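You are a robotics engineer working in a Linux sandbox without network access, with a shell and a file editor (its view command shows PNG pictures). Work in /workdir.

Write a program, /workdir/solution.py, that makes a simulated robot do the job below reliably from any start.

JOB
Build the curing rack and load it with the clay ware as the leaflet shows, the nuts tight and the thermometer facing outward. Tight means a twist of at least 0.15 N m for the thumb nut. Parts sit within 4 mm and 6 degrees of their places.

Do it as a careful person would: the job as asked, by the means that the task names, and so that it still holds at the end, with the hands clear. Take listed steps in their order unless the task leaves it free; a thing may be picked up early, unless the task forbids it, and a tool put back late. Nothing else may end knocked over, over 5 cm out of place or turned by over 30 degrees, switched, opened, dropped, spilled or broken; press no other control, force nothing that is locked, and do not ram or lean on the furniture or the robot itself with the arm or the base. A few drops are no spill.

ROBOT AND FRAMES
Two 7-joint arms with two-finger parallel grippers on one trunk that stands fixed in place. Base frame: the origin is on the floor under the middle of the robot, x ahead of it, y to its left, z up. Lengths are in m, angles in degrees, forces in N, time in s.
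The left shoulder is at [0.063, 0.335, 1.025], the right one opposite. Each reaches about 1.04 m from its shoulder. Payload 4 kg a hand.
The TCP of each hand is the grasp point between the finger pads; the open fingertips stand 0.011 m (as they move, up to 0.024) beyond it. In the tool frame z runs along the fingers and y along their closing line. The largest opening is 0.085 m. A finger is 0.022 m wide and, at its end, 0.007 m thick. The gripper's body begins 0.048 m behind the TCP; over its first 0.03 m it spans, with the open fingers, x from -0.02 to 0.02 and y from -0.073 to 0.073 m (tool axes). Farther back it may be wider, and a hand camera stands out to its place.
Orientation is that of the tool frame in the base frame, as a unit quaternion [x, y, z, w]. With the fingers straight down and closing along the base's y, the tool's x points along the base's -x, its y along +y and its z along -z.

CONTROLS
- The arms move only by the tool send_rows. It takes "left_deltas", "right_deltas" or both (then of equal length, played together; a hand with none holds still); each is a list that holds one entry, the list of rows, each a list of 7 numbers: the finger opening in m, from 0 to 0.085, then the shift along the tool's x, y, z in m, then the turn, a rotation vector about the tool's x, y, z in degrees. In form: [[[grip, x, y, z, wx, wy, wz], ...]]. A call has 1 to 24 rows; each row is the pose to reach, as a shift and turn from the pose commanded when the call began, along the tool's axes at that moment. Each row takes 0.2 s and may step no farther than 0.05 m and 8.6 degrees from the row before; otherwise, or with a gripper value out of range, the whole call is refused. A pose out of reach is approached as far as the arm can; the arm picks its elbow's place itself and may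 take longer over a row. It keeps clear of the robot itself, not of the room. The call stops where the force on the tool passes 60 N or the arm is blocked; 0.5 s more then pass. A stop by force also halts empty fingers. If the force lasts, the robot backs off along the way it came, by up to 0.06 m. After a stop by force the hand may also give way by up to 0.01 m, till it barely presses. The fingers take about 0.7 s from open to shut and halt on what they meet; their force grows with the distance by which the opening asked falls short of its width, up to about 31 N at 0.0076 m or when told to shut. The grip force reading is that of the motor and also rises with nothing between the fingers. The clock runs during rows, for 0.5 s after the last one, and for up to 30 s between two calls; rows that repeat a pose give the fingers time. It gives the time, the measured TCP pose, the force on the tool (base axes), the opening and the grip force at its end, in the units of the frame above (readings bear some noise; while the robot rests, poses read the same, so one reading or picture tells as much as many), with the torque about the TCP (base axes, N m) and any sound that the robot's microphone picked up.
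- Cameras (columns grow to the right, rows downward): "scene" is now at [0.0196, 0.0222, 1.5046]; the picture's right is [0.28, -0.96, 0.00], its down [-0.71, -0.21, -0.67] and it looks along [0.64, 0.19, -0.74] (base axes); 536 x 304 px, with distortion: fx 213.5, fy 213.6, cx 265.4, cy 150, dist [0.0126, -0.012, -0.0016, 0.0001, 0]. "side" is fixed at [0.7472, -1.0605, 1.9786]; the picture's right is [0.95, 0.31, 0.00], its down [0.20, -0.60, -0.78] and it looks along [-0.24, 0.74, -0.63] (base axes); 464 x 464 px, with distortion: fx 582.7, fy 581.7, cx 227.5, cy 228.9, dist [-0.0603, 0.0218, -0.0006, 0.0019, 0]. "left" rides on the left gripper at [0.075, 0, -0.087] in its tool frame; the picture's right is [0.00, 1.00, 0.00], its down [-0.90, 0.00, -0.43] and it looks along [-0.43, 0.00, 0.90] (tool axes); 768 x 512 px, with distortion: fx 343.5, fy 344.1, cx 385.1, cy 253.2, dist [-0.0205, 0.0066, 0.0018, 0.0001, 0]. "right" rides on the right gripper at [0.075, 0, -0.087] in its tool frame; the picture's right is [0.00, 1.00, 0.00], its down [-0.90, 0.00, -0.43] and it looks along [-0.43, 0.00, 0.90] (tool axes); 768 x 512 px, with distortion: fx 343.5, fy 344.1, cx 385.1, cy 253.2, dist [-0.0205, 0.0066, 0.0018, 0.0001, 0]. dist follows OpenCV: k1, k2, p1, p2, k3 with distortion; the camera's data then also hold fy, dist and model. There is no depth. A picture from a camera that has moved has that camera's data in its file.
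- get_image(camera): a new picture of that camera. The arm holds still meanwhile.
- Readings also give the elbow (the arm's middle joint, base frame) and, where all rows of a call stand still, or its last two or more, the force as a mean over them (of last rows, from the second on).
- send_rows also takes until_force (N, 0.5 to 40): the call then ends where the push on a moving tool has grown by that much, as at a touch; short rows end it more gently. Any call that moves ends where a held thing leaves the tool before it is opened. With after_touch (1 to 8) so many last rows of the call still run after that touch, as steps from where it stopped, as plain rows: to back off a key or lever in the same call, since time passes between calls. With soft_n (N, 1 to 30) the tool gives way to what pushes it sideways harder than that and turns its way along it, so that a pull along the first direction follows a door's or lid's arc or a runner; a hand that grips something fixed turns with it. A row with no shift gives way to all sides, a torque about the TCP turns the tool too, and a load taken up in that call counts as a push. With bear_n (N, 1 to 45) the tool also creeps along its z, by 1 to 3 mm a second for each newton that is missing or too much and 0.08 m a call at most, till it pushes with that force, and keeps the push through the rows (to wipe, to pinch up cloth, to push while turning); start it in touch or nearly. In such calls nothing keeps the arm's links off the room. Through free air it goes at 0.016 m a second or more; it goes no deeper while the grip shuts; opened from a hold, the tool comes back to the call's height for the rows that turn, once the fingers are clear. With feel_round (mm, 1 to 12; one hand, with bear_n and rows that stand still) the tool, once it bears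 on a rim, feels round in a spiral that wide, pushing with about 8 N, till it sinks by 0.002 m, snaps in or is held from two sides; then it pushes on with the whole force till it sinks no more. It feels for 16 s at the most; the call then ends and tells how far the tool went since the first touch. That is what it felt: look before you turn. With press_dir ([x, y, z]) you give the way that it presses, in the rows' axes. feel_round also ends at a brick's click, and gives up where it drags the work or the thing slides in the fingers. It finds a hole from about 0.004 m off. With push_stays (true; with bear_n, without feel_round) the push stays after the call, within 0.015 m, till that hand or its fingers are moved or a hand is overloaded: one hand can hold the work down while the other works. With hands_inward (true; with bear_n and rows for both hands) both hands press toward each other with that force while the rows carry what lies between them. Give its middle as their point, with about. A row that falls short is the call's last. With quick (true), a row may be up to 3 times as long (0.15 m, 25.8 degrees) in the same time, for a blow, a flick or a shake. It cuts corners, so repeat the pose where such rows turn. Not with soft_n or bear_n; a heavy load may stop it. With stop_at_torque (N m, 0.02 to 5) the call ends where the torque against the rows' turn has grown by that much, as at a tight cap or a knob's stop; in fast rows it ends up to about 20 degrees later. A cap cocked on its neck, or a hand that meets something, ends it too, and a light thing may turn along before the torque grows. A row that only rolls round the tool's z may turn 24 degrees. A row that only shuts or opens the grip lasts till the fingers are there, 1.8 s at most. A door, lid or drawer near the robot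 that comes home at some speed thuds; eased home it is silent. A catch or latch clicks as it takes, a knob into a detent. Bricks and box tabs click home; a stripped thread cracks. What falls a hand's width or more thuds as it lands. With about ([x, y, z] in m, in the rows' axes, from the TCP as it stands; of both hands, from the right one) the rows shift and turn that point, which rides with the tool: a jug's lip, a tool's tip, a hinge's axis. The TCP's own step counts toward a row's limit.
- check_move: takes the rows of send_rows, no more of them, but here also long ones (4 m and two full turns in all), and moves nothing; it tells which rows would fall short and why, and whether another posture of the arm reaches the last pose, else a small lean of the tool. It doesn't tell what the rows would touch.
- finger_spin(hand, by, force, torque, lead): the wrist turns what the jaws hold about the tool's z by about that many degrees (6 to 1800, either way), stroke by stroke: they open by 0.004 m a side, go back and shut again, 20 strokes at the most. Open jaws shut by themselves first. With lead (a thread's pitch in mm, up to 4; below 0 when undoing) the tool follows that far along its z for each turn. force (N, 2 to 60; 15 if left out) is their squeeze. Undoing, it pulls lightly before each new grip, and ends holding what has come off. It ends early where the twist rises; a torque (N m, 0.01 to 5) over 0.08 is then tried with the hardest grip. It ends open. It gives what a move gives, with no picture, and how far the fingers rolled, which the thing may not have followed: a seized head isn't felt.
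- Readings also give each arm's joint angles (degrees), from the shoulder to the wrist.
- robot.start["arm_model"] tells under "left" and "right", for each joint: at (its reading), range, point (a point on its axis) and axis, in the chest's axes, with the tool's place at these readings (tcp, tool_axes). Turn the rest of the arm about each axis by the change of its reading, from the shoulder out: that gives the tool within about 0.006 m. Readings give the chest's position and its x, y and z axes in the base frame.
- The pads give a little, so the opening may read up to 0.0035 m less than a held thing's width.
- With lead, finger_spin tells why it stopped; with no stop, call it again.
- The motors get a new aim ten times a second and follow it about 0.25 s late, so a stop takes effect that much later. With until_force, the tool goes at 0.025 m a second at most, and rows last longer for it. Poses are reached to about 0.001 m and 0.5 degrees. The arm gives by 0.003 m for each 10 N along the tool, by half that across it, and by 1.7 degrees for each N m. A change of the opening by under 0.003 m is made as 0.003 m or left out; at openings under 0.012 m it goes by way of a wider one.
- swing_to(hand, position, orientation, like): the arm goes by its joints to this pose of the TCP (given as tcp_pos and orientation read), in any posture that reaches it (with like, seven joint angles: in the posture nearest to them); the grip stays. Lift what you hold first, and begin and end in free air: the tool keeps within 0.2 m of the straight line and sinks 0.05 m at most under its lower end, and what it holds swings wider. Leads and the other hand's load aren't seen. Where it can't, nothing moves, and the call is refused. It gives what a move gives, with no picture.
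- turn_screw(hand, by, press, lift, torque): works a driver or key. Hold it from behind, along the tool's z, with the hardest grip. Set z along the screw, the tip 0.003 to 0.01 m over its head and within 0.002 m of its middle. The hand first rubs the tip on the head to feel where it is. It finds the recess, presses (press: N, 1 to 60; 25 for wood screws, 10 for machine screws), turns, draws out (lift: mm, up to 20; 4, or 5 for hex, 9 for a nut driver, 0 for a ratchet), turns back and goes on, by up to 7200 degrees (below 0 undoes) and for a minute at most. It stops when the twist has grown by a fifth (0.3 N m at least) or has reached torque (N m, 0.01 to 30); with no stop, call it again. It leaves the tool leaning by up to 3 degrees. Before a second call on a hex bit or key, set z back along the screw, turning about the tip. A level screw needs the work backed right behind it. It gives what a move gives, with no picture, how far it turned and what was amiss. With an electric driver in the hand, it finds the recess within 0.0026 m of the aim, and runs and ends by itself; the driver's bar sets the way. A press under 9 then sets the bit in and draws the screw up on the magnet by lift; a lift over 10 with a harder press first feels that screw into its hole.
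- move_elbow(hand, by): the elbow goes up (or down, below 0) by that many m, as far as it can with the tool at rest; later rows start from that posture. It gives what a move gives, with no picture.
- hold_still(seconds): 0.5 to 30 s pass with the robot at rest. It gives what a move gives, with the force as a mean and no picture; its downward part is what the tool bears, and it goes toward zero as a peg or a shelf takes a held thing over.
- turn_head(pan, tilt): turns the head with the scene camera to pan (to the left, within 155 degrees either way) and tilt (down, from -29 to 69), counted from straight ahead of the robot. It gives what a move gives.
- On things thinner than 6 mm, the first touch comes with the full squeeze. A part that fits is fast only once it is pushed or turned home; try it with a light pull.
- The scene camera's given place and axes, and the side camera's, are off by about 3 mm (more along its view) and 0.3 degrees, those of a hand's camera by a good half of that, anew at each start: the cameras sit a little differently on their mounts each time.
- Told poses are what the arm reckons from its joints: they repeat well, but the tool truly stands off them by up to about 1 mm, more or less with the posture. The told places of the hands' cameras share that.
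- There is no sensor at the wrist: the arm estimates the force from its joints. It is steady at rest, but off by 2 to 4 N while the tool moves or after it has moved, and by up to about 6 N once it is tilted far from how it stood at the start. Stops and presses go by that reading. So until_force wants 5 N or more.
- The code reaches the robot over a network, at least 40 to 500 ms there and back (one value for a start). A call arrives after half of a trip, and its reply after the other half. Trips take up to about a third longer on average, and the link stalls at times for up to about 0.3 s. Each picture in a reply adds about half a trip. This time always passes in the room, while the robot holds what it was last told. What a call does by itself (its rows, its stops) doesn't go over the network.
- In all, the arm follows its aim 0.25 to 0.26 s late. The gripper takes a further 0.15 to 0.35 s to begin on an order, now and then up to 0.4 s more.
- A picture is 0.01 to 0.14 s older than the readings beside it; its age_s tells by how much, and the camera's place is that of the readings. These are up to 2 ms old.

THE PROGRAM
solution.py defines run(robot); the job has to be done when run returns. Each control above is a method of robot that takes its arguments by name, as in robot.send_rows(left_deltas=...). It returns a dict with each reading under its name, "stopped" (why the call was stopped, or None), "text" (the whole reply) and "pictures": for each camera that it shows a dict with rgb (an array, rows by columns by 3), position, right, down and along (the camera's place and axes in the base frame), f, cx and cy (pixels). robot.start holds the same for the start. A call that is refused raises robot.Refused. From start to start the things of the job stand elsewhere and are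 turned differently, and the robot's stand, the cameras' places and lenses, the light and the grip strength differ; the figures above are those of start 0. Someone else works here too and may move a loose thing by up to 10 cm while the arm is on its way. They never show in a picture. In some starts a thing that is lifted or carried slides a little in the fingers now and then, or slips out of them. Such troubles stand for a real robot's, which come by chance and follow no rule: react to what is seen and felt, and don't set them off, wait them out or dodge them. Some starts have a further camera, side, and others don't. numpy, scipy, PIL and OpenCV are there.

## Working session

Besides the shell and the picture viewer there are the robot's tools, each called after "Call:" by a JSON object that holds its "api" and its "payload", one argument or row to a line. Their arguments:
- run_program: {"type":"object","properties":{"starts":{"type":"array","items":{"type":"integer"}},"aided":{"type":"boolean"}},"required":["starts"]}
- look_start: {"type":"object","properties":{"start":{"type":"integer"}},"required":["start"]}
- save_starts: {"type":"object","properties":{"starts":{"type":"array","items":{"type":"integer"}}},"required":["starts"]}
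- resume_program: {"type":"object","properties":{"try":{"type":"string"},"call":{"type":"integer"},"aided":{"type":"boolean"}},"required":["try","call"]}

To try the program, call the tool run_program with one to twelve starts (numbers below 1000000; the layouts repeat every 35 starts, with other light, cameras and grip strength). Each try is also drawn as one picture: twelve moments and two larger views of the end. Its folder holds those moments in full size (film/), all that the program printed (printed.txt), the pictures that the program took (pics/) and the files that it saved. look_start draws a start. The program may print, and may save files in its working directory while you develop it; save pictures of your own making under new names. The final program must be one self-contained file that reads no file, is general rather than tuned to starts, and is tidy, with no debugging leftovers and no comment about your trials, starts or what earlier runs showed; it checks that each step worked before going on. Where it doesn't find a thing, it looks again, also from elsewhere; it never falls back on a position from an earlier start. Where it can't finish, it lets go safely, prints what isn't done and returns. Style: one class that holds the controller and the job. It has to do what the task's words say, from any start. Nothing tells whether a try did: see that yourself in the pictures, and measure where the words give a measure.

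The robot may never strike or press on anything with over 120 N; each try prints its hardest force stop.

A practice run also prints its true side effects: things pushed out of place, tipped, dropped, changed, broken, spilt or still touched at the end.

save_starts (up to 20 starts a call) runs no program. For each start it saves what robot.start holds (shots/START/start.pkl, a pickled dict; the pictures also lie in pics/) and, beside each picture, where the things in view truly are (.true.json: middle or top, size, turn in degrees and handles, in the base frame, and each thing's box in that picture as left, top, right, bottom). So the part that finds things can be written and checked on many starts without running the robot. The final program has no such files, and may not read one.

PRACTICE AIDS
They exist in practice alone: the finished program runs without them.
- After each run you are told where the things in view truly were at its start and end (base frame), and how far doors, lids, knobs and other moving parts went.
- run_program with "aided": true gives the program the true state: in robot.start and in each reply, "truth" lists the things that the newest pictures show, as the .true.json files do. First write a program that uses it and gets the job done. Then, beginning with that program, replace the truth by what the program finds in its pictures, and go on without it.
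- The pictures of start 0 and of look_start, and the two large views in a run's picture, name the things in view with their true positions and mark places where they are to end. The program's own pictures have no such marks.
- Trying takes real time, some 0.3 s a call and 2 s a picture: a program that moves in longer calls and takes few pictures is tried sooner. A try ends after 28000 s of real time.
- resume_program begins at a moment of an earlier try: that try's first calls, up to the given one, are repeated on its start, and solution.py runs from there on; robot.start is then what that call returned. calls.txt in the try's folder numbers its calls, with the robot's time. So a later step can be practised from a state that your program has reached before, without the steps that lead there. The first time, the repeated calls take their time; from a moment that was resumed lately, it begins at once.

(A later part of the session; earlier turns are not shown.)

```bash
        return reply["stopped"]

    def tool(self, hand):
        pose = shift(*self.state[hand + "_tcp_pos"])
        pose[:3, :3] = Rotation.from_quat(self.state[hand + "_orientation"]).as_matrix()
        return pose

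    def is_free(self, hand):
        return not self.load or self.load.hand != hand

    def is_parked(self, hand):
        return norm(self.tool(hand)[:3, 3] - parking(hand)[:3, 3]) < 0.03

    def send(self, hand, rows, **options):
        return self.order("send_rows", **{hand + "_deltas": [np.asarray(rows, float).tolist()]}, **options)

    def follow(self, hand, path, **options):
        """Moves the tool through the poses. Returns why it stopped, if it did."""
        path = list(path)
        while path:
            back, last, rows = inverse(self.tool(hand)), np.zeros(6), []
            while path and len(rows) < 23 and norm(last[3:]) < 110:
                pose = back @ path[0]
                step = np.r_[pose[:3, 3], rotation_vector(pose)] - last
                excess = max(norm(step[:3]) / 0.045, norm(step[3:]) / 8.4, 1)
                last = last + step / excess
                rows.append([self.opening[hand], *last])
                path = path[1:] if excess == 1 else path
            stopped = self.send(hand, rows + rows[-1:] * (not path), **options)
            if stopped:
                return stopped
        return None

    def rise(self, hand, height):
        start = self.tool(hand)
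        return self.follow(hand, glide(hand, start, within_reach(hand, shift(z=height) @ start), 0.012))

    def touch(self, hand, depth):
        """Lowers the tool slowly, by depth at most. Tells whether it met something."""
        steps = np.linspace(0, -depth, int(np.clip(depth / 0.0015, 2, 23)) + 1)[1:]
        return bool(self.follow(hand, [shift(z=z) @ self.tool(hand) for z in steps], until_force=TOUCH))

    def jaws(self, hand, opening):
        self.opening[hand] = opening
        self.send(hand, [[opening] + [0] * 6] * 2)

    def roll(self, hand, angle, axis, sink=0.0, **options):
        """Turns the hand clockwise about the upright through the axis point. Returns the angle made."""
        start = self.tool(hand)
        if angle_between(start[:3, 2], -UP) < 4:
            steps = np.linspace(0, 1, int(abs(angle) / (15 if options else 23)) + 2)[1:]
            rows = [[self.opening[hand], 0, 0, sink * t, 0, 0, angle * t] for t in steps]
            self.send(hand, rows + rows[-1:], **options)
        else:
            steps = np.linspace(0, 1, int(abs(angle) / 7) + 2)[1:]
            self.follow(hand, [shift(*axis[:2], -sink * t) @ turn(z=-angle * t) @ shift(*-axis[:2]) @ start
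                               for t in steps], **options)
        return (np.sign(angle) * -heading(self.tool(hand) @ inverse(start)) + 20) % 360 - 20

    def twist(self, hand, axis):
        """The torque on the tool about the upright through the axis point; only its changes tell anything."""
        lever = self.tool(hand)[:3, 3] - axis
        return self.state[hand + "_ft_torque"][2] + np.cross(lever, self.state[hand + "_ft_force"])[2]

    def swing(self, hand, goal):
        """Goes by the joints to a pose high above the counter, with the elbow up; where it can't, nothing moves."""
        with suppress(RuntimeError):
            self.order("swing_to", hand=hand, position=goal[:3, 3].tolist(), like=joint_angles(hand, goal).tolist(),
                       orientation=Rotation.from_matrix(goal[:3, :3]).as_quat().tolist())

    def drive(self, hand, goal):
        """Goes to the goal over everything in the way. Tells whether the arm got there."""
        body = hand_body(max(self.state[hand + "_width"], self.opening[hand]))
        if not self.is_free(hand):
            body.append(thing(self.load.part.kind, inverse(self.load.grip)))
        obstacles = self.besides([self.load.part] if self.load else [])
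        stopped = self.follow(hand, route(hand, self.tool(hand), goal, body, obstacles))
        self.check_load()
        if stopped:
            raise RuntimeError(f"the {hand} arm was stopped on its way: {stopped}")
        miss = inverse(self.tool(hand)) @ within_reach(hand, goal)
        return norm(miss[:3, 3]) < 0.008 and norm(rotation_vector(miss)) < 3

    def move(self, hand, goal):
        """Brings the tool to the goal. A swing on the way sets the arm's posture right."""
        far = norm(goal[:2, 3] - self.tool(hand)[:2, 3]) > 0.15 or abs(self.state[hand + "_joint angles"][2]) > 40
        if not (far and self.is_free(hand)) and self.drive(hand, goal):
            return
        self.drive(hand, aloft(hand, self.tool(hand)))
        self.swing(hand, aloft(hand, goal))
        if not self.drive(hand, goal):
            raise RuntimeError(f"the {hand} arm doesn't reach its goal")

    def travel(self, hand, goal):
        """Brings the tool to the goal, with the other arm put aside."""
        for other in SIDES:
            if other != hand and not self.is_parked(other):
                self.move(other, parking(other))
        self.move(hand, goal)

    def holds(self):
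        return abs(self.state[self.load.hand + "_width"] - self.load.part.kind.width) < 0.007

    def check_load(self):
        if self.load and not self.holds():
            raise RuntimeError(f"the {self.load.part.kind.name} is not in the fingers as it should be")

    def picture(self, camera):
        return self.robot.get_image(camera=camera)["pictures"][camera]

    def look(self, hand):
        return make_view(self.picture(hand), self.state[hand + "_width"], self.mount[hand])

    def look_down(self, x, y):
        """A view from high above a place, by the nearest free hand."""
        hand = min(filter(self.is_free, SIDES), key=lambda one: norm(wrist_of(one, overlook(x, y))))
        self.opening[hand] = 0.085
        self.travel(hand, within_reach(hand, overlook(x, y)))
        return self.look(hand)

    def look_at(self, part, suits=lambda way: True):
        """A close view of a part by a free hand, from a direction that suits."""
        options = [(strain(hand, tool) + self.is_parked(hand), hand, tool) for hand in filter(self.is_free, SIDES)
                   for tool in viewpoints(hand, part) if suits((tool @ CAMERA)[:3, 3] - middle_of(part))]
        for cost, hand, tool in sorted(options, key=lambda option: option[0]):
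            eye = Record(eye=(tool @ CAMERA)[:3, 3])
            if cost < np.inf and crowding(tool, POT, self.things, 0.01) < np.inf \
                    and not any(hidden(eye, middle_of(part)[None], other, 0)[0] for other in self.besides(self.family(part))):
                self.opening[hand] = 0.085
                self.travel(hand, tool)
                return self.look(hand)
        return None

    # ------------------------------------------------------------ what is where

    def every(self, kind_of):
        return [part for part in self.things if part.kind is kind_of]

    def besides(self, parts):
        return [other for other in self.things if all(other is not part for part in parts)]

    def family(self, part):
        """The part and all that is joined with it."""
        def root(one):
            return root(one.base) if one.base else one
        return [part] + [other for other in self.besides([part]) if root(other) is root(part)]

    def displace(self, part, motion):
        for member in self.family(part):
            member.pose = motion @ member.pose

    def survey(self):
        """Calibrates the hands' cameras and finds all parts."""
        for hand in SIDES:
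            self.swing(hand, parking(hand))
        scene, views = make_view(self.picture("scene")), {}
        for hand, lookouts in LOOKOUTS.items():
            pictures = []
            for x, y in lookouts:
                self.travel(hand, overlook(x, y))
                pictures.append(self.picture(hand))
            self.mount[hand] = camera_mount([make_view(picture) for picture in pictures])
            views[hand] = [make_view(picture, 0.085, self.mount[hand]) for picture in pictures]
        self.things += find_leaflet(scene, views["left"] + views["right"])
        missing = []
        for kind_of, number, side in STOCK:
            number -= self.collect(views[side], kind_of, number, SURE)
            number -= self.collect(views["left"] + views["right"], kind_of, number, LIKELY) if number else 0
            missing += [thing(kind_of, shift(0.6, 0.35 * SIDES[side])) for _ in range(number)]
        for part in missing:
            self.things.append(part)
            self.seek(part)

    def collect(self, views, kind_of, number, least):
        """Adds up to so many parts of a kind that the views show standing. Returns their number."""
        pose = shift(z=COUNTER if kind_of is PAN else BOARD)
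        group = [thing(one, pose) for one in (kind_of, kind_of.holder) if one]
        found = [moved(group, motion) for rating, motion in find(views, group, self.things, number)[:number] if rating > least]
        for parts in found:
            parts[0].base = parts[1] if kind_of.holder else None
            self.things += parts
        return len(found)

    def levels(self, part):
        """The heights on which a part may stand at its place."""
        if part.base:
            return [BOARD]
        hosts = [host for host in self.every(PAN) + self.every(DECK) if not is_large(part)
                 and (abs(carry(inverse(host.pose), middle_of(part))[0, :2]) < (0.15, 0.0825)).all()]
        levels = [host.pose[2, 3] + (FLOOR if host.kind is PAN else PLATE) for host in hosts] or [COUNTER, BOARD]
        return levels + [part.pose[2, 3]] * int(min(abs(part.pose[2, 3] - level) for level in levels) > 0.008)

    def examine(self, views, part):
        """Measures a part that rests about where it is known to be. Tells whether it is there."""
        group = self.family(part)
        result = at_rest(views, group, self.besides(group), self.levels(part))
        if result.quality < SURE or result.share < 0.25:
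            return False
        self.displace(part, result.motion)
        if part.kind is THERMOMETER and dial_side(views[-1], part) < 0:
            part.pose = part.pose @ turn(z=180)
        return True

    def inspect(self, part, views=()):
        """Examines a part closely from two directions, of which one may be given. Tells whether it is there."""
        views = list(views) or [self.look_at(part)]
        if views[0] is None or not self.examine(views, part):
            return False
        second = self.look_at(part, lambda way: angle_between(way, views[0].eye - middle_of(part)) > 28)
        return second is None or self.examine(views + [second], part)

    def seek(self, part):
        """Searches for a part from above, first around where it was, and makes sure of it from close by."""
        if part.kind is not PAN:
            part.base = None
        last, ruled_out = part.pose, []
        spots = sorted(itertools.product((0.35, 0.6), (-0.45, -0.2, 0.05, 0.3, 0.55)),
                       key=lambda spot: norm(np.add(spot, (0.1, 0)) - last[:2, 3]))
        for spot in [(max(last[0, 3] - 0.12, 0.3), last[1, 3])] + spots:
            self.displace(part, shift(*last[:2, 3]) @ inverse(part.pose))
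            for pose in self.candidates(self.look_down(*spot), part, ruled_out)[:3]:
                self.displace(part, pose @ inverse(part.pose))
                if self.inspect(part):
                    return
                ruled_out.append(pose)
        self.displace(part, shift(*last[:2, 3]) @ inverse(part.pose))
        raise RuntimeError(f"the {part.kind.name} can't be found")

    def candidates(self, view, part, ruled_out):
        """The poses in which a view from above may show a lost part, the likeliest first."""
        group, rated = self.family(part), []
        floors = [COUNTER if part.kind is PAN else BOARD] + [deck.pose[2, 3] + PLATE for deck in self.every(DECK)
                                                             if deck.base and not is_large(part)]
        for floor, stance in itertools.product(floors, [np.eye(4)] + part.kind.lying):
            stance = shift(z=floor) @ stance
            rated += [(rating, motion @ stance) for rating, motion in
                      find([view], moved(group, stance @ inverse(part.pose)), self.besides(group), 1, (PAN, DECK))]
        return [pose for rating, pose in sorted(rated, key=lambda pair: -pair[0]) if rating > LIKELY and all(
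            norm(pose[:3, 3] - other[:3, 3]) > 0.012 or pose[:3, 2] @ other[:3, 2] < 0.8 for other in ruled_out)]

    def measure_seat(self, view, seat):
        """Measures the rack around a seat. Tells whether it is there."""
        self.displace(seat.host, shift(z=COUNTER - self.every(PAN)[0].pose[2, 3]))
        guides = [seat.host] + (self.every(POST) if seat.kind is DECK else [])
        result = locate(view, guides, self.besides(guides), 0.012, 4)
        if result.quality < SURE:
            return False
        self.displace(seat.host, result.motion)
        close = fit([view], guides, self.besides(guides), [0.002, 0.002, 0.0005, 0, 0, 0.5], (2, 2),
                    shift(*place_of(seat)[:3, 3]), 1.0 if seat.kind is DECK else 0.05)
        self.displace(seat.host, close.motion)
        return True

    def measure_load(self, view):
        """Measures how the held part sits in the fingers."""
        load = self.load
        load.part.pose = view.tool @ inverse(load.first_grip)
        motion, slid = in_hand(view, load.part)
        load.part.pose = motion @ load.part.pose
        load.grip = inverse(load.part.pose) @ view.tool
        if slid:
            load.first_grip = load.grip

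    def read_dial(self, part):
        """Looks at one of the thermometer's flat sides, to learn which is the face."""
        view = self.look_at(part, lambda way: abs(way @ part.pose[:3, 1]) > 0.55 * norm(way))
        if view is None or not self.examine([view], part):
            self.seek(part)
            raise RuntimeError("the thermometer was not where it was expected")

    # ----------------------------------------------------------------- planning

    def plan(self, part, goal, onto_stud=False):
        """The easiest way for one hand to take the part and leave it at the goal."""
        kind_of, obstacles = part.kind, self.besides([part])
        best = Record(cost=np.inf)
        for hand, grip in itertools.product(SIDES, kind_of.grips):
            grasps = [grasp_on(part, spin @ grip) for spin in kind_of.spins]
            cost, i = easiest(hand, grasps, kind_of, obstacles)
            if cost < best.cost:
                more, spin = plan_release(hand, kind_of, inverse(part.pose) @ grasps[i], goal, obstacles, onto_stud)
                if cost + more < best.cost:
                    best = Record(cost=cost + more, hand=hand, grip=kind_of.spins[i] @ grip, spin=spin)
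        return best

    def free_spots(self, part):
        """Places on the counter in front of the robot where the part can be set down for a while, the best first."""
        spots = [shift(x, y, COUNTER) for x in (0.33, 0.28) for y in (0, -0.08, 0.08, -0.16, 0.16)]
        return sorted(spots, key=lambda spot: -min(0.04, *(gap(thing(POT, spot), other) for other in self.besides([part]))))

    def next_move(self, seat):
        """The part to take next for a seat, how, and the pose in which to leave it if it can't get there in one go."""
        goal, onto_stud = place_of(seat), seat.kind is NUT
        loose = [part for part in self.every(seat.kind) if all(part is not other.part for other in self.seats)]
        part = min(loose, key=lambda one: min(10 * norm(one.pose[:2, 3] - goal[:2, 3]), one.pose[0, 3]))
        plan, stop = self.plan(part, goal, onto_stud), None
        if plan.cost > 4 and not is_large(part):
            cost, here, stances = plan.cost, part.pose, [np.eye(4)]
            if is_fallen(part):
                stances += [turn(z=yaw) @ shift(-part.kind.middle[2] * pose[0, 2], -part.kind.middle[2] * pose[1, 2]) @ pose
                            for pose in part.kind.lying for yaw in range(0, 360, 90)]
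            for stance in stances:
                first = self.plan(part, self.free_spots(part)[0] @ stance)
                if first.cost + 1 < cost:
                    part.pose = self.free_spots(part)[0] @ stance
                    total = first.cost + self.plan(part, goal, onto_stud).cost + 1
                    if total < cost:
                        cost, plan, stop = total, first, part.pose
                    part.pose = here
        if plan.cost == np.inf:
            self.inspect(part)
            raise RuntimeError(f"no hand can bring the {part.kind.name} to its seat")
        return part, plan, stop

    # ------------------------------------------------------------- manipulation

    def pick(self, part, hand, grip):
        """Takes the part. Tells whether it could be taken as planned."""
        def feasible():
            grasp = grasp_on(part, grip)
            return norm(rotation_vector(inverse(planned) @ grasp)) < 30 and strain(hand, grasp) < np.inf \
                and crowding(grasp, kind_of, self.besides([part]), 0) < np.inf

        kind_of, planned = part.kind, grasp_on(part, grip)
        self.opening[hand] = kind_of.opening
        self.travel(hand, shift(z=kind_of.hover) @ planned)
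        first = self.look(hand)
        if not self.examine([first], part):
            self.seek(part)
            return False
        if not feasible():
            return False
        grasp = grasp_on(part, grip)
        self.follow(hand, [shift(z=kind_of.hover - 0.015) @ grasp])
        for tolerance in (0.001, 0.001, 0.003):
            stopped = self.follow(hand, [grasp], until_force=TOUCH + 2)
            view, group = self.look(hand), self.family(part)
            if not part.base and not is_large(part):
                self.examine([first, view], part)
            result = fit([view], group, self.besides(group), [0.002, 0.002, 0.0004, 0, 0, yaw_step(part) / 8], (8, 5, 3, 2, 2))
            if result.quality < 0.8:
                break
            self.displace(part, result.motion)
            error = inverse(view.tool) @ grasp_on(part, grip)
            if norm(error[:3, 3]) < tolerance:
                self.lift(part, hand, grasp_on(part, grip), error)
                return True
            if stopped or not feasible():
                break
            grasp = self.tool(hand) @ error
        self.rise(hand, kind_of.hover)
        if stopped:
            self.check_neighbours(part)
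        return False

    def check_neighbours(self, part):
        """Makes sure that the loose parts around a part are where they are known to be."""
        view = self.look_down(part.pose[0, 3] - 0.08, part.pose[1, 3])
        for other in self.besides([part]):
            loose = not other.base and other.kind.lying and norm(other.pose[:2, 3] - part.pose[:2, 3]) < 0.2
            if loose and not self.examine([view], other) and not self.inspect(other):
                self.seek(other)

    def lift(self, part, hand, grasp, error):
        """Shuts the fingers, which stand off the grasp by the error, and draws the part up."""
        self.jaws(hand, 0.0)
        centred = shift(error[0, 3], 0, error[2, 3])
        if not part.kind.holder:
            centred[:3, :3] = error[:3, :3]
        grip = inverse(part.pose) @ grasp @ inverse(centred)
        self.load, part.base = Record(part=part, hand=hand, grip=grip, first_grip=grip, origin=part.pose), None
        self.check_load()
        self.rise(hand, part.kind.entry + 0.012)
        self.check_load()

    def release(self):
        """Opens the fingers and draws the hand up clear of the part."""
        part, hand = self.load.part, self.load.hand
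        self.load = None
        self.jaws(hand, part.kind.opening)
        self.rise(hand, part.kind.hover)

    def set_down(self, goal):
        """Leaves the held part resting in a pose."""
        hand = self.load.hand
        self.travel(hand, shift(z=0.02) @ goal @ self.load.grip)
        self.measure_load(self.look(hand))
        self.follow(hand, [shift(z=0.012) @ goal @ self.load.grip])
        self.touch(hand, 0.025)
        self.release()

    def align(self, seat, spin):
        """Brings the held part just above its seat, by sight."""
        part, hand = self.load.part, self.load.hand

        def goal(height):
            return shift(z=part.kind.entry + height) @ place_of(seat) @ spin

        self.travel(hand, goal(0.02) @ self.load.grip)
        for looks in range(5):
            view = self.look(hand)
            self.measure_load(view)
            if seat.kind is not DECK and not self.measure_seat(view, seat):
                self.seek(self.every(PAN)[0])
                raise RuntimeError("the rack was not where it was expected")
            foot, target = part.pose[:3, 3], goal(0.003)
            offset, angles = target[:3, 3] - foot, rotation_vector(target @ inverse(part.pose))
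            miss = max(norm(offset[:2]), np.radians(norm(angles)) * (0.15 if is_large(part) else 0.02))
            if offset[2] > -0.003 and miss < part.kind.play:
                return
            gain = 0.6 if norm(offset) < 0.0015 and looks else 1.0
            aside = shift(*(foot + gain * offset * [1, 1, offset[2] > 0])) @ turn(*gain * angles) @ shift(*-foot) @ self.tool(hand)
            self.follow(hand, [aside] * (1 + (miss > 0.003)) + [shift(z=min(offset[2], 0)) @ aside])
            self.check_load()

    def insert(self, seat, spin):
        """Lowers the held part until its seat has caught it, feeling for that in a ring of places if need be."""
        part, hand, entry = self.load.part, self.load.hand, seat.kind.entry

        def proud():
            return part.pose[2, 3] - place_of(seat)[2, 3]

        for spread, first in ((2, 0), (3.4, 30), (1.4, 30), (3.4, 0)):
            self.align(seat, spin)
            above = self.tool(hand)
            ring = [turn(z=first + 60 * i)[:3, 0] * spread * part.kind.play for i in range(6)]
            for offset in [None] + ring:
                if offset is not None:
                    self.follow(hand, [shift(*offset) @ above])
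                self.touch(hand, proud() + 0.01)
                self.check_load()
                if 0.003 < proud() < entry - 0.006 and part.kind is not DECK:
                    self.touch(hand, proud() + 0.01)
                if proud() < max(entry - 0.006, 0.0022 if part.kind is NUT else 0.0036) \
                        and (part.kind is not NUT or proud() > -0.003):
                    return
                self.rise(hand, above[2, 3] - self.tool(hand)[2, 3])
        raise RuntimeError(f"the {part.kind.name} doesn't go into its seat")

    def screw_down(self, seat):
        """Turns the nut, which is in the fingers and on its stud, until it is tight."""
        nut, hand, home = seat.part, seat.hand, place_of(seat) @ shift(z=-THREAD)
        stroke, twists = seat.stroke, [0.0]

        def height():
            return nut.pose[2, 3] - home[2, 3]

        for count in range(int(4500 / stroke)):
            self.jaws(hand, 0.0)
            if abs(self.state[hand + "_width"] - NUT.width) > 0.004:
                self.jaws(hand, NUT.opening)
                seat.part = nut.base = None
                raise RuntimeError("the nut has come off its stud")
            axis, sink = nut.pose[:3, 3], np.clip(height(), 0, LEAD * stroke * (twists[-1] < FIRM))
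            if height() > THREAD - 0.0008:
                made = self.roll(hand, stroke, axis, bear_n=5, press_dir=(-self.tool(hand)[2, :3]).tolist())
            else:
                made = self.roll(hand, stroke, axis, sink)
            wound = self.twist(hand, axis)
            self.jaws(hand, NUT.opening)
            twists.append(wound - self.twist(hand, axis))
            nut.pose = shift(z=-sink) @ nut.pose
            self.roll(hand, -made, axis)
            firm = len(list(itertools.takewhile(lambda twist: twist > FIRM, twists[::-1])))
            if count % 3 == 0 or firm:
                self.centre_on(seat)
            if height() < 0.0025 and firm >= (2 if max(twists[-2:]) > TIGHT else 6):
                seat.done = True
                break
        self.rise(hand, NUT.hover)

    def centre_on(self, seat):
        """Measures a nut on its stud and brings the open fingers to their place around it."""
        nut, view, home = seat.part, self.look(seat.hand), place_of(seat)[2, 3] - THREAD
        result = best_of(fit([view], [nut], [], [0.002, 0.002, 0.002, 0, 0, 0], (8, 5, 3, 2, 2),
                             start=shift(z=home + height - nut.pose[2, 3])) for height in np.linspace(0, THREAD, 4))
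        if result.quality > SURE:
            nut.pose = result.motion @ nut.pose
            offset = (grasp_on(nut, seat.grip) - view.tool)[:3, 3]
            if 0.0006 < norm(offset) < 0.006:
                self.follow(seat.hand, [shift(*0.8 * offset) @ self.tool(seat.hand)], until_force=TOUCH + 2)

    def return_to_nut(self, seat):
        """Brings the open fingers around a nut that is on its stud but not yet tight."""
        self.opening[seat.hand] = NUT.opening
        self.travel(seat.hand, shift(z=NUT.hover) @ grasp_on(seat.part, seat.grip))
        self.measure_seat(self.look(seat.hand), seat)
        self.follow(seat.hand, [grasp_on(seat.part, seat.grip)], until_force=TOUCH + 2)
        self.centre_on(seat)

    def fill(self, seat):
        """One attempt to bring a part to its seat and to finish it there."""
        if seat.part:
            self.return_to_nut(seat)
            self.screw_down(seat)
            return
        if seat.kind is THERMOMETER:
            self.read_dial(self.every(THERMOMETER)[0])
        part, plan, stop = self.next_move(seat)
        hand = plan.hand
        if seat.kind is DECK and norm(part.pose[:2, 3] - place_of(seat)[:2, 3]) > 0.05:
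            self.opening[hand] = 0.085
            self.travel(hand, within_reach(hand, shift(z=0.1) @ place_of(seat) @ plan.grip))
            if not self.measure_seat(self.look(hand), seat):
                self.seek(seat.host)
                return
        if not self.pick(part, hand, plan.grip):
            return
        if stop is not None:
            self.set_down(stop @ plan.spin)
            return
        self.insert(seat, plan.spin)
        if seat.kind is NUT:
            self.load, part.base, part.pose = None, seat.host, place_of(seat) @ shift(*carry(inverse(place_of(seat)), part.pose[:3, 3])[0])
            seat.part, seat.hand, seat.grip = part, hand, plan.spin @ plan.grip
            seat.stroke = plan_strokes(hand, place_of(seat) @ shift(z=-THREAD), grasp_on(thing(NUT, np.eye(4)), plan.grip),
                                       self.besides([part]))[2]
            self.screw_down(seat)
        else:
            self.release()
            self.confirm(seat, part, self.look(hand))

    def confirm(self, seat, part, view):
        """Notes the part as seated if it is seen so."""
        if seat.kind is not DECK:
            self.measure_seat(view, seat)
        if not (self.examine([view], part) if yaw_step(part) else self.inspect(part, [view])):
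            self.seek(part)
        error = inverse(place_of(seat)) @ part.pose
        askew = min(norm(rotation_vector(error @ spin)) for spin in part.kind.spins)
        if norm(error[:2, 3]) < 0.0035 and error[2, 3] < 0.003 and angle_between(error[:3, 2], UP) < 1 and askew < 60:
            seat.part, seat.done, part.base, part.pose = part, True, seat.host, place_of(seat)

    def review(self, kinds):
        """Looks whether the seated parts of these kinds are still in their seats."""
        pan = self.every(PAN)[0]
        view = self.look_down(pan.pose[0, 3] - 0.06, pan.pose[1, 3])
        for seat in self.seats:
            if seat.done and any(seat.kind is one for one in kinds) and self.measure_seat(view, seat):
                part = seat.part
                result = locate(view, [part], self.besides([part]), 0.004)
                if result.share > 0.5 and (result.quality < LIKELY or norm(carry(result.motion - np.eye(4), middle_of(part)))[0] > 0.004):
                    seat.part, seat.done, part.base = None, False, None
                    self.confirm(seat, part, self.look_at(part) or view)

    def empty_hand(self):
        """Puts a held part safely down. Returns the part if it isn't known where it has ended up."""
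        part, hand, origin = self.load.part, self.load.hand, self.load.origin
        if self.holds():
            spots = [origin] * (not part.kind.holder) + self.free_spots(part)[:1]
            plans = [(*plan_release(hand, part.kind, self.load.grip, spot, self.besides([part])), spot) for spot in spots]
            cost, spin, spot = min(plans + [(np.inf, np.eye(4), origin)], key=lambda plan: plan[0])
            with suppress(RuntimeError):
                self.set_down(spot @ spin)
                return None
        if self.load and self.state[hand + "_width"] > 0.004:
            self.follow(hand, glide(hand, self.tool(hand), shift(z=COUNTER - self.tool(hand)[2, 3]) @ self.tool(hand), 0.005),
                        until_force=TOUCH)
        if self.load:
            self.release()
        return part

    # ---------------------------------------------------------------------- job

    def lay_out_seats(self):
        """Lists the seats in the leaflet's order; within a step, the farthest from the arm comes first."""
        pan, deck = self.every(PAN)[0], self.every(DECK)[0]
        facing = turn(z=0 if pan.pose[:3, 1] @ wrist_of("right", pan.pose @ DOWN) > 0 else 180)
        on_posts = shift(z=FLOOR + SHOULDER) @ facing
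        steps = [(POT, pan, "right", [shift(x, 0, FLOOR) for x in RINGS]),
                 (POST, pan, "left", [shift(x, y, FLOOR) for x, y in CORNERS]),
                 (DECK, pan, "left", [on_posts]),
                 (NUT, deck, "right", [shift(x, y, PLATE + THREAD) for x, y in CORNERS]),
                 (BEAKER, deck, "right", [shift(x, 0, PLATE) for x in RINGS]),
                 (THERMOMETER, deck, "right", [BRASS_SOCKET])]
        for kind_of, host, hand, offsets in steps:
            frame = pan.pose if host is pan else pan.pose @ on_posts
            offsets.sort(key=lambda offset: -norm(wrist_of(hand, frame @ offset @ DOWN)))
            self.seats += [Record(kind=kind_of, host=host, offset=offset, part=None, done=False) for offset in offsets]

    def complete(self, seats):
        """Fills the seats one after the other."""
        for seat in seats:
            for _ in range(10):
                if seat.done:
                    break
                try:
                    self.fill(seat)
                except RuntimeError as trouble:
                    print(f"trying again: {trouble}")
                    lost = self.load and self.empty_hand()
                    if lost:
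                        self.seek(lost)
            if not seat.done:
                raise RuntimeError(f"a {seat.kind.name} can't be fitted")

    def build(self):
        lower = [seat for seat in self.seats if seat.kind is POT or seat.kind is POST]
        for seats, loose in ((lower, [POT]), (self.seats, [BEAKER, THERMOMETER])):
            if not all(seat.done for seat in seats):
                self.complete(seats)
                self.review(loose)
                self.complete(seats)

    def run(self):
        try:
            self.survey()
            self.lay_out_seats()
            self.build()
        except RuntimeError as trouble:
            left = [seat.kind.name for seat in self.seats if not seat.done]
            print(f"not done: {trouble}; still to be fitted: {', '.join(left) if self.seats else 'everything'}")
        finally:
            with suppress(RuntimeError):
                if self.load:
                    self.empty_hand()
            for hand in SIDES:
                with suppress(RuntimeError):
                    self.move(hand, parking(hand))


def run(robot):
    Job(robot).run()
E
sed -i 's/^import itertools$/import itertools\nfrom contextlib import suppress/' src/p1.py; cat dev/dry.py
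```

```text
from rp import *
import json
class Refused(Exception): pass
class Fake:
    Refused=Refused
    def __init__(s,st):
        s.start=pickle.load(open(f'/workdir/shots/{st}/start.pkl','rb')); s.T={}; s.w={h:.085 for h in SIDES}; s.t=0; s.minroom=1; s.maxspan=0; s.maxroll=0
        for h in SIDES: s.T[h]=parking(h)
    def reply(s,stopped=None):
        r={'stopped':stopped,'clock':s.t}
        for h in SIDES: r.update({h+'_tcp_pos':s.T[h][:3,3].tolist(),h+'_orientation':Rotation.from_matrix(s.T[h][:3,:3]).as_quat().tolist(),h+'_width':s.w[h]})
        return r
    def send_rows(s,**k):
        h='left' if 'left_deltas' in k else 'right'; rows=np.array(k[h+'_deltas'][0]); assert len(rows)<=24
        d=np.diff(np.vstack([np.zeros(7),rows]),axis=0); pure=abs(rows[:,4:6]).max()<1e-9
        assert norm(d[:,1:4]).max()<=.05 and norm(d[:,4:]).max()<=(24 if pure else 8.6),d
        T0=s.T[h]; J=s.job
        for r in rows:
            s.T[h]=T0@shift(*r[1:4])@turn(*r[4:]); s.maxspan=max(s.maxspan,norm(wrist_of(h,s.T[h]))); s.maxroll=max(s.maxroll,abs(joint_angles(h,s.T[h])[6]))
        s.t+=.2*len(rows)+.7; s.w[h]=rows[-1,0] or s.width
        if k.get('until_force') and J.load: s.T[h]=shift(z=.004)@s.T[h]; return s.reply('touch')
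        if k.get('stop_at_torque'):
            s.turned+=1
            if s.turned>2: return s.reply('torque')
        return s.reply()
    def swing_to(s,**k): raise Exception('swing')
def layout(st,R):
    TT={}
    for f in glob.glob(f'/workdir/shots/{st}/pics/*.true.json'):
        d=json.load(open(f)); d=d if isinstance(d,list) else d['things']
        for p in truths(d): TT[tuple(p.t['centre'])]=p
    L=[]
    for p in TT.values():
        q=thing(p.kind,p.pose); L.append(q)
        if q.kind is not PAN and q.pose[2,3]>.921: q.pose[2,3]=BOARD
        if q.kind.holder: q.base=thing(q.kind.holder,q.pose.copy()); L.append(q.base)
    N=sorted([p for p in L if p.kind is NUT],key=lambda p:p.pose[0,3])
    if len(N)==3: L.append(thing(NUT,shift(*(N[2].pose[:3,3]-N[1].pose[:3,3]))@N[2].pose))
    p=find_leaflet(make_view(R.start['pictures']['scene']),[])[0].pose
    return L+[thing(LEAFLET,shift(.7125 if p[0,3]>.7 else .6625,round((p[1,3]-.025)/.05)*.05+.025,COUNTER))]
_route=route; WORST=[1,'']
def route(hand,start,goal,body,obs):
    p=_route(hand,start,goal,body,obs)
    for T in p[1:-1]:
        c=clearance(moved(body,T),obs)
        if c<WORST[0]: WORST[:]=c,body[-1].kind.name
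    return p
import sys; vis=sys.modules['rp']; vis.route=route
_f=fit
for st in map(int,sys.argv[1:]):
    vis.fit=_f
    R=Fake(st); J=Job(R); R.job=J; J.state.update(R.reply()); out=[]; WORST[:]=1,''
    LL=layout(st,R); J.survey=lambda:J.things.extend(LL); J.look=lambda h:Record(tool=J.tool(h))
    J.examine=J.measure_seat=J.measure_load=lambda *a:True
    vis.fit=lambda *a,**k:Record(quality=2,motion=np.eye(4),share=1)
    def centre_on(nut,hand,home):
        if R.turned>2: nut.pose=home
        return nut.pose[:3,3]
    J.centre_on=centre_on
    def pick(part,hand,grip,inner=J.pick):
        R.width=part.kind.width; R.turned=0; out.append(f"{part.kind.name[:3] if part.kind is not POST else 'pst'}{hand[0].upper()}{angle_between((part.pose@grip)[:3,2],-UP):.0f}"); return inner(part,hand,grip)
    J.pick=pick
    def roll(hand,angle,*a,inner=J.roll,**k):
        if 'bear_n' in k: out[-1]+=f'/{angle}'
        return inner(hand,angle,*a,**k)
    J.roll=roll
    t0=time.time(); J.run(); print(st,' '.join(out),f'| t{R.t:.0f} cpu{time.time()-t0:.0f} span{R.maxspan:.3f} j7 {R.maxroll:.0f} room {WORST[0]*1000:.0f} {WORST[1]}',flush=True)
```

```bash
cd /workdir; ls; cat mk.sh; wc -l src/*.py dev/*.py
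```

```text
dev
mk.sh
pics
runs
shots
solution.py
src
src_v1
src_v2
start0
#!/bin/bash
cd /workdir; cat src/p1.py src/p2.py src/p3.py src/p4.py > solution.py
for f in "$@"; do cat dev/$f.py >> solution.py; done
python3 -c "import ast;ast.parse(open('solution.py').read())"
   261 src/p1.py
   400 src/p2.py
   179 src/p3.py
   654 src/p4.py
    29 dev/ba.py
    46 dev/base.py
    12 dev/c1.py
    18 dev/c2.py
    57 dev/c3.py
    29 dev/cam.py
    67 dev/dry.py
    68 dev/ds.py
    49 dev/ef.py
    39 dev/fcal.py
   102 dev/hooks.py
    13 dev/jumps.py
     5 dev/k1.py
    11 dev/k2.py
    11 dev/k3.py
    14 dev/k4.py
   195 dev/lib.py
    19 dev/m1.py
    29 dev/m2.py
    13 dev/m3.py
    35 dev/m4.py
    26 dev/mkres.py
    16 dev/res.py
    45 dev/rp.py
     7 dev/sheet.py
     9 dev/show.py
     7 dev/t1.py
    11 dev/t2.py
     8 dev/t3.py
    16 dev/t4.py
    11 dev/t5.py
    23 dev/t6.py
    17 dev/t7.py
     5 dev/t8.py
     4 dev/t9.py
     8 dev/truth.py
    13 dev/u1.py
    41 dev/u2.py
    11 dev/u3.py
    24 dev/u4.py
    19 dev/u5.py
    10 dev/u6.py
    17 dev/u7.py
    28 dev/vis.py
     6 dev/w1.py
    10 dev/w2.py
    12 dev/w3.py
    24 dev/w4.py
    21 dev/x1.py
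    24 dev/x2.py
  2828 total
```

```bash
cd /workdir; cat src/p1.py
```

```text
"""Builds the curing rack, loads the clay ware and fits the thermometer.

Every part is described once, by convex solids and drawn edges. That description
serves to find the part in the hand cameras' pictures, to measure it there, and to
keep the hands clear of it. Poses are 4 x 4 matrices, lengths metres, angles degrees.
A part's own frame has its origin in the middle of its foot and z upward.
"""
import itertools
from contextlib import suppress
from functools import lru_cache
from types import SimpleNamespace as Record

import cv2
import numpy as np
from scipy.optimize import least_squares
from scipy.spatial import ConvexHull
from scipy.spatial.transform import Rotation

# ---------------------------------------------------------------------- poses


def shift(x=0.0, y=0.0, z=0.0):
    pose = np.eye(4)
    pose[:3, 3] = x, y, z
    return pose


def turn(x=0.0, y=0.0, z=0.0):
    """The turn by a rotation vector."""
    pose = np.eye(4)
    pose[:3, :3] = cv2.Rodrigues(np.radians([x, y, z], dtype=float))[0]
    return pose


def inverse(pose):
    return np.linalg.inv(pose)


def carry(pose, points):
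    """Points of a frame in its parent frame; pose may be a stack of poses."""
    return np.asarray(points) @ np.swapaxes(pose[..., :3, :3], -1, -2) + pose[..., None, :3, 3]


def rotation_vector(pose):
    return Rotation.from_matrix(pose[:3, :3]).as_rotvec(degrees=True)


def norm(vectors):
    return np.linalg.norm(vectors, axis=-1)


def angle_between(a, b):
    return np.degrees(np.arccos(np.clip(a @ b / (norm(a) * norm(b)), -1, 1)))


def heading(pose):
    return np.degrees(np.arctan2(pose[1, 0], pose[0, 0]))


UP = np.array([0.0, 0.0, 1.0])
DOWN = turn(y=180)

# --------------------------------------------------------------------- shapes


def solid(points, skin=None, edges=(), tint=None):
    """A convex solid. skin holds dense surface points where it is curved."""
    points = np.asarray(points, float)
    planes = np.unique(ConvexHull(points).equations.round(6), axis=0)
    middle = (points.min(0) + points.max(0)) / 2
    return Record(points=points, planes=planes, skin=skin, edges=list(edges), tint=tint,
                  middle=middle, radius=norm(points - middle).max())


def line(a, b):
    """Sample points along a straight edge, each with the edge's direction."""
    a, b = np.asarray(a, float), np.asarray(b, float)
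    count = int(np.clip(round(2 + norm(b - a) / 0.012), 2, 24)) if norm(b - a) > 0.006 else 0
    along = ((np.arange(count) + 1) / (count + 1))[:, None]
    return np.hstack([a + along * (b - a), np.tile((b - a) / norm(b - a), (count, 1))])


def circle(radius, pose, count=24):
    a = (np.arange(count) + 0.5) * 2 * np.pi / count
    rim, along = np.c_[np.cos(a), np.sin(a), 0 * a], np.c_[-np.sin(a), np.cos(a), 0 * a]
    return np.hstack([carry(pose, radius * rim), along @ pose[:3, :3].T])


def rectangle(length, width, pose):
    corners = carry(pose, np.array([[1, 1, 0], [-1, 1, 0], [-1, -1, 0], [1, -1, 0]]) * [length / 2, width / 2, 0])
    return np.vstack([line(corners[i - 1], corners[i]) for i in range(4)])


def box(length, width, height, pose, tint=None):
    """A box that stands on the origin of pose."""
    corners = carry(pose, list(itertools.product((-length / 2, length / 2), (-width / 2, width / 2), (0, height))))
    edges = [rectangle(length, width, pose @ shift(z=height))]
    if height > 0.006:
        edges += [rectangle(length, width, pose)] + [line(corners[i], corners[i + 1]) for i in range(0, 8, 2)]
    return solid(corners, edges=edges, tint=tint)


def lathe(heights, radii, pose=np.eye(4), tint=None):
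    """A body of revolution about the z axis of pose."""
    def rings(count):
        return np.vstack([circle(r, pose @ shift(z=z), count)[:, :3] for z, r in zip(heights, radii)])
    return solid(rings(12), skin=rings(60), tint=tint)


def ring(inner, outer, height, pose):
    wall = lathe((0, height), (outer, outer), pose)
    return solid(wall.points, edges=[circle(r, pose @ shift(z=height)) for r in (inner, outer)])


def socket(inner, outer, height, pose, tint=None):
    tube = box(outer, outer, height, pose, tint)
    tube.edges.append(rectangle(inner, inner, pose @ shift(z=height)))
    return tube


def kind(name, solids, marks=(), symmetry=1, lying=(), holder=None, **more):
    """A kind of part. symmetry counts its like positions about z; lying lists its fallen poses."""
    points = np.vstack([s.points for s in solids])
    middle = (points.min(0) + points.max(0)) / 2
    return Record(name=name, solids=solids, points=points, middle=middle, radius=norm(points - middle).max(),
                  planes=np.vstack([s.planes for s in solids]),
                  first_points=np.cumsum([0] + [len(s.points) for s in solids[:-1]]),
                  first_planes=np.cumsum([0] + [len(s.planes) for s in solids[:-1]]),
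                  edges=np.vstack([np.zeros((0, 6))] + [e for s in solids for e in s.edges] + list(marks)),
                  symmetry=symmetry, spins=[turn(z=360 * i / symmetry) for i in range(symmetry)],
                  lying=[shift(z=-carry(pose, points)[:, 2].min()) @ pose for pose in lying],
                  holder=holder, **more)


# ---------------------------------------------------------------------- parts

COUNTER, BOARD = 0.915, 0.925
FLOOR, PLATE, SHOULDER, STUD, THREAD = 0.004, 0.003, 0.095, 0.0135, 0.0055
CORNERS = [(x, y) for x in (-0.132, 0.132) for y in (-0.063, 0.063)]
RINGS = (-0.084, 0.0, 0.084)
BRASS_SOCKET = shift(-0.042, -0.0579, PLATE)
ROUND = 24
DIAL = shift(z=0.045) @ turn(x=90)
PITCHES = (-90, *range(-40, 41, 10), 90)


def fingertip(opening):
    """How far the fingertips stand beyond the TCP."""
    return np.sqrt(0.0575 ** 2 - (opening / 2 - 0.0055) ** 2) - 0.033


def handling(width, opening, height, depth, pitches, entry, play, hover, spins=(0,), rolls=(0,), spare=0.002):
    """How a part is gripped: across width, at height, depth behind the fingertips, these keeping spare over its foot.

    The hand looks at it from hover above the grip. It first meets its seat entry above its final height, and
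    has to be brought there to within play."""
    grips = [shift(z=height) @ turn(z=spin) @ turn(x=roll) @ turn(y=pitch) @ DOWN @ shift(z=depth - fingertip(width))
             for spin in spins for roll in rolls for pitch in pitches]
    return dict(width=width, opening=opening, grips=grips, entry=entry, play=play, hover=hover, spare=spare)


POST_HOLDER = kind("holder", [socket(0.0152, 0.0232, 0.02, np.eye(4))])
STEM_HOLDER = kind("holder", [socket(0.0112, 0.0192, 0.014, np.eye(4))])
PAN = kind(
    "pan",
    [box(0.3, 0.165, FLOOR, np.eye(4), "blue")]
    + [socket(0.0145, 0.0207, 0.0235, shift(x, y, FLOOR)) for x, y in CORNERS]
    + [ring(0.0282, 0.032, 0.005, shift(x, 0, FLOOR)) for x in RINGS]
    + [solid(box(0.3, 0.002, 0.0134, shift(y=y)).points) for y in (-0.0815, 0.0815)]
    + [solid(box(0.002, 0.165, 0.0134, shift(x=x)).points) for x in (-0.149, 0.149)],
    [rectangle(0.3 - wall, 0.165 - wall, shift(z=0.0134)) for wall in (0, 0.006)], symmetry=2)
POT = kind(
    "pot",
    [lathe((0, .006, .015, .025, .033, .0575, .0605), (.0228, .0267, .0311, .0352, .0348, .0289, .0266), tint="dark")],
    symmetry=ROUND, lying=[turn(y=95), turn(y=180)],
    **handling(0.071, 0.085, 0.028, 0.012, PITCHES, entry=0.005, play=0.0015, hover=0.06))
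BEAKER = kind(
    "beaker",
    [lathe((0, .006, .015, .025, .035, .045, .0515), (.0176, .0202, .0234, .0254, .0263, .0266, .0257), tint="dark")],
    symmetry=ROUND, lying=[turn(y=85), turn(y=180)],
    **handling(0.0525, 0.07, 0.04, 0.016, PITCHES, entry=0.005, play=0.0015, hover=0.055))
POST = kind(
    "post",
    [box(0.0138, 0.0138, SHOULDER, np.eye(4)),
     lathe((0, STUD - .003, STUD - .001, STUD), (.0029, .0029, .0022, .0005), shift(z=SHOULDER)),
     solid(box(0.013, 0.013, 0.002, shift(z=SHOULDER - 0.002)).points, tint="steel")],
    symmetry=4, lying=[turn(y=90)], holder=POST_HOLDER,
    **handling(0.014, 0.04, 0.06, 0.012, PITCHES, entry=0.024, play=0.0005, hover=0.075))
DECK = kind(
    "deck",
    [box(0.3003, 0.165, PLATE, np.eye(4)), socket(0.0106, 0.0166, 0.0156, BRASS_SOCKET, "brass")]
    + [ring(0.0224, 0.026, 0.005, shift(x, 0, PLATE)) for x in RINGS]
    + [box(0.17, 0.002, 0.0146, shift(0, y, PLATE)) for y in (-0.0813, 0.0813)]
    + [box(0.003, 0.0435, 0.0288, shift(x, 0, PLATE)) for x in (-0.1485, 0.1485)],
    [circle(0.0044, shift(x, y, PLATE), 12) for x, y in CORNERS]
    + [circle(0.0038, shift(x, y, PLATE), 10) for x in (-0.042, 0.042) for y in (0.022, 0.05)],
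    **handling(0.052, 0.066, PLATE, 0, (0,), entry=STUD, play=0.0007, hover=0.06, spins=(90, -90), spare=PLATE + 0.0003))
NUT = kind(
    "nut",
    [lathe((0.004, 0.0149), (0.0126, 0.0126), tint="brass"), solid(lathe((0, 0.004), (0.007, 0.007)).points)],
    [circle(0.0126, shift(z=0.0149)), circle(0.0032, shift(z=0.0149), 12)],
    symmetry=ROUND, lying=[turn(y=90), turn(y=180)],
    **handling(0.0256, 0.038, 0.009, 0.006, (0, 15, -15, 25, -25), entry=0.0045, play=0.0007, hover=0.055, spare=0.003))
THERMOMETER = kind(
    "thermometer",
    [lathe((-0.007, 0.007), (0.0217, 0.0217), DIAL, "steel"), box(0.01, 0.01, 0.024, np.eye(4))],
    [circle(r, DIAL @ shift(z=z)) for r, z in ((0.0217, 0.007), (0.0217, -0.007), (0.0195, 0.007))],
    lying=[turn(x=90), turn(x=-90)], holder=STEM_HOLDER,
    **handling(0.044, 0.06, 0.045, 0.012, PITCHES, entry=0.0156, play=0.0005, hover=0.055, spins=(90, -90), rolls=(0, 20, -20)))
SHEET = shift(z=0.002) @ turn(y=-60) @ shift(x=0.15)
LEAFLET = kind(
    "leaflet",
    [solid(list(itertools.product((0, 0.2), (-0.21, 0.21), (0,))) + [(0.15, y, 0.26) for y in (-0.21, 0.21)])],
    [rectangle(0.3, 0.42, SHEET)])


def thing(kind_of, pose, base=None):
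    """A part at a pose; base is the part that it is fitted into."""
    return Record(kind=kind_of, pose=pose, base=base)


def moved(parts, motion):
    return [thing(part.kind, motion @ part.pose) for part in parts]


def middle_of(part):
    return carry(part.pose, part.kind.middle)[0]


def is_fallen(part):
    return part.pose[2, 2] < 0.8


# ----------------------------------------------------------------------- hand

CAMERA = shift(0.075, 0, -0.0872) @ turn(y=-25.512) @ turn(z=90)


@lru_cache(maxsize=None)
def hand_kind(millimetres):
    """The fingers and the palm at an opening, in the tool frame."""
    y, z = millimetres / 2000, fingertip(millimetres / 1000)
    sections = [(0.011, [(y, z), (y + .0068, z), (y + .0135, z - .018), (y + .0135, z - .0375), (y, z - .0375)]),
                (0.0135, [(y + .002, z - .04), (y + .0135, z - .025), (y + .032, z - .049), (y + .026, z - .058)]),
                (0.0195, [(y + .002, z - .042), (y + .011, z - .039), (y + .03, z - .052), (.066, -.09), (.006, -.078)])]
    solids = [solid([(x, side * b, c) for x in (-half, half) for b, c in section])
              for half, section in sections for side in (-1, 1)]
    solids.append(solid(box(0.04, 0.06, 0.03, shift(z=-0.083)).points))
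    return kind("hand", solids)


WRIST = kind("wrist", [lathe((-.33, -.15, -.11, -.085), (.05, .047, .04, .036)),
                       box(0.03, 0.05, 0.06, shift(-0.055, 0, -0.16)), box(0.06, 0.05, 0.09, shift(0.078, 0, -0.17))])
FINGER_EDGES = [  # of one open finger, in mm, with the darker side always the same; and their sample counts
    ((10.5, -48.42, 8.62), (10.49, -41.86, 8.52), 3), ((6.85, -42.48, 11.41), (-5.52, -42.43, 11.34), 4),
    ((-11.22, -42.65, 6.84), (-11.43, -42.75, -24.49), 8), ((10.65, -44.2, -24.6), (10.45, -44.33, 6.98), 8),
    ((10.64, -49.29, 0.62), (10.66, -49.16, 7.67), 3), ((10.38, -48.7, -25.36), (10.45, -44.31, -25.25), 3),
    ((11.79, -33.41, -43.1), (11.8, -24.2, -53.85), 8), ((17.06, -13.19, -51.99), (17.09, -7.06, -52.01), 5),
    ((18.3, -6.22, -52.91), (15.72, -0.6, -52.94), 4)]
```

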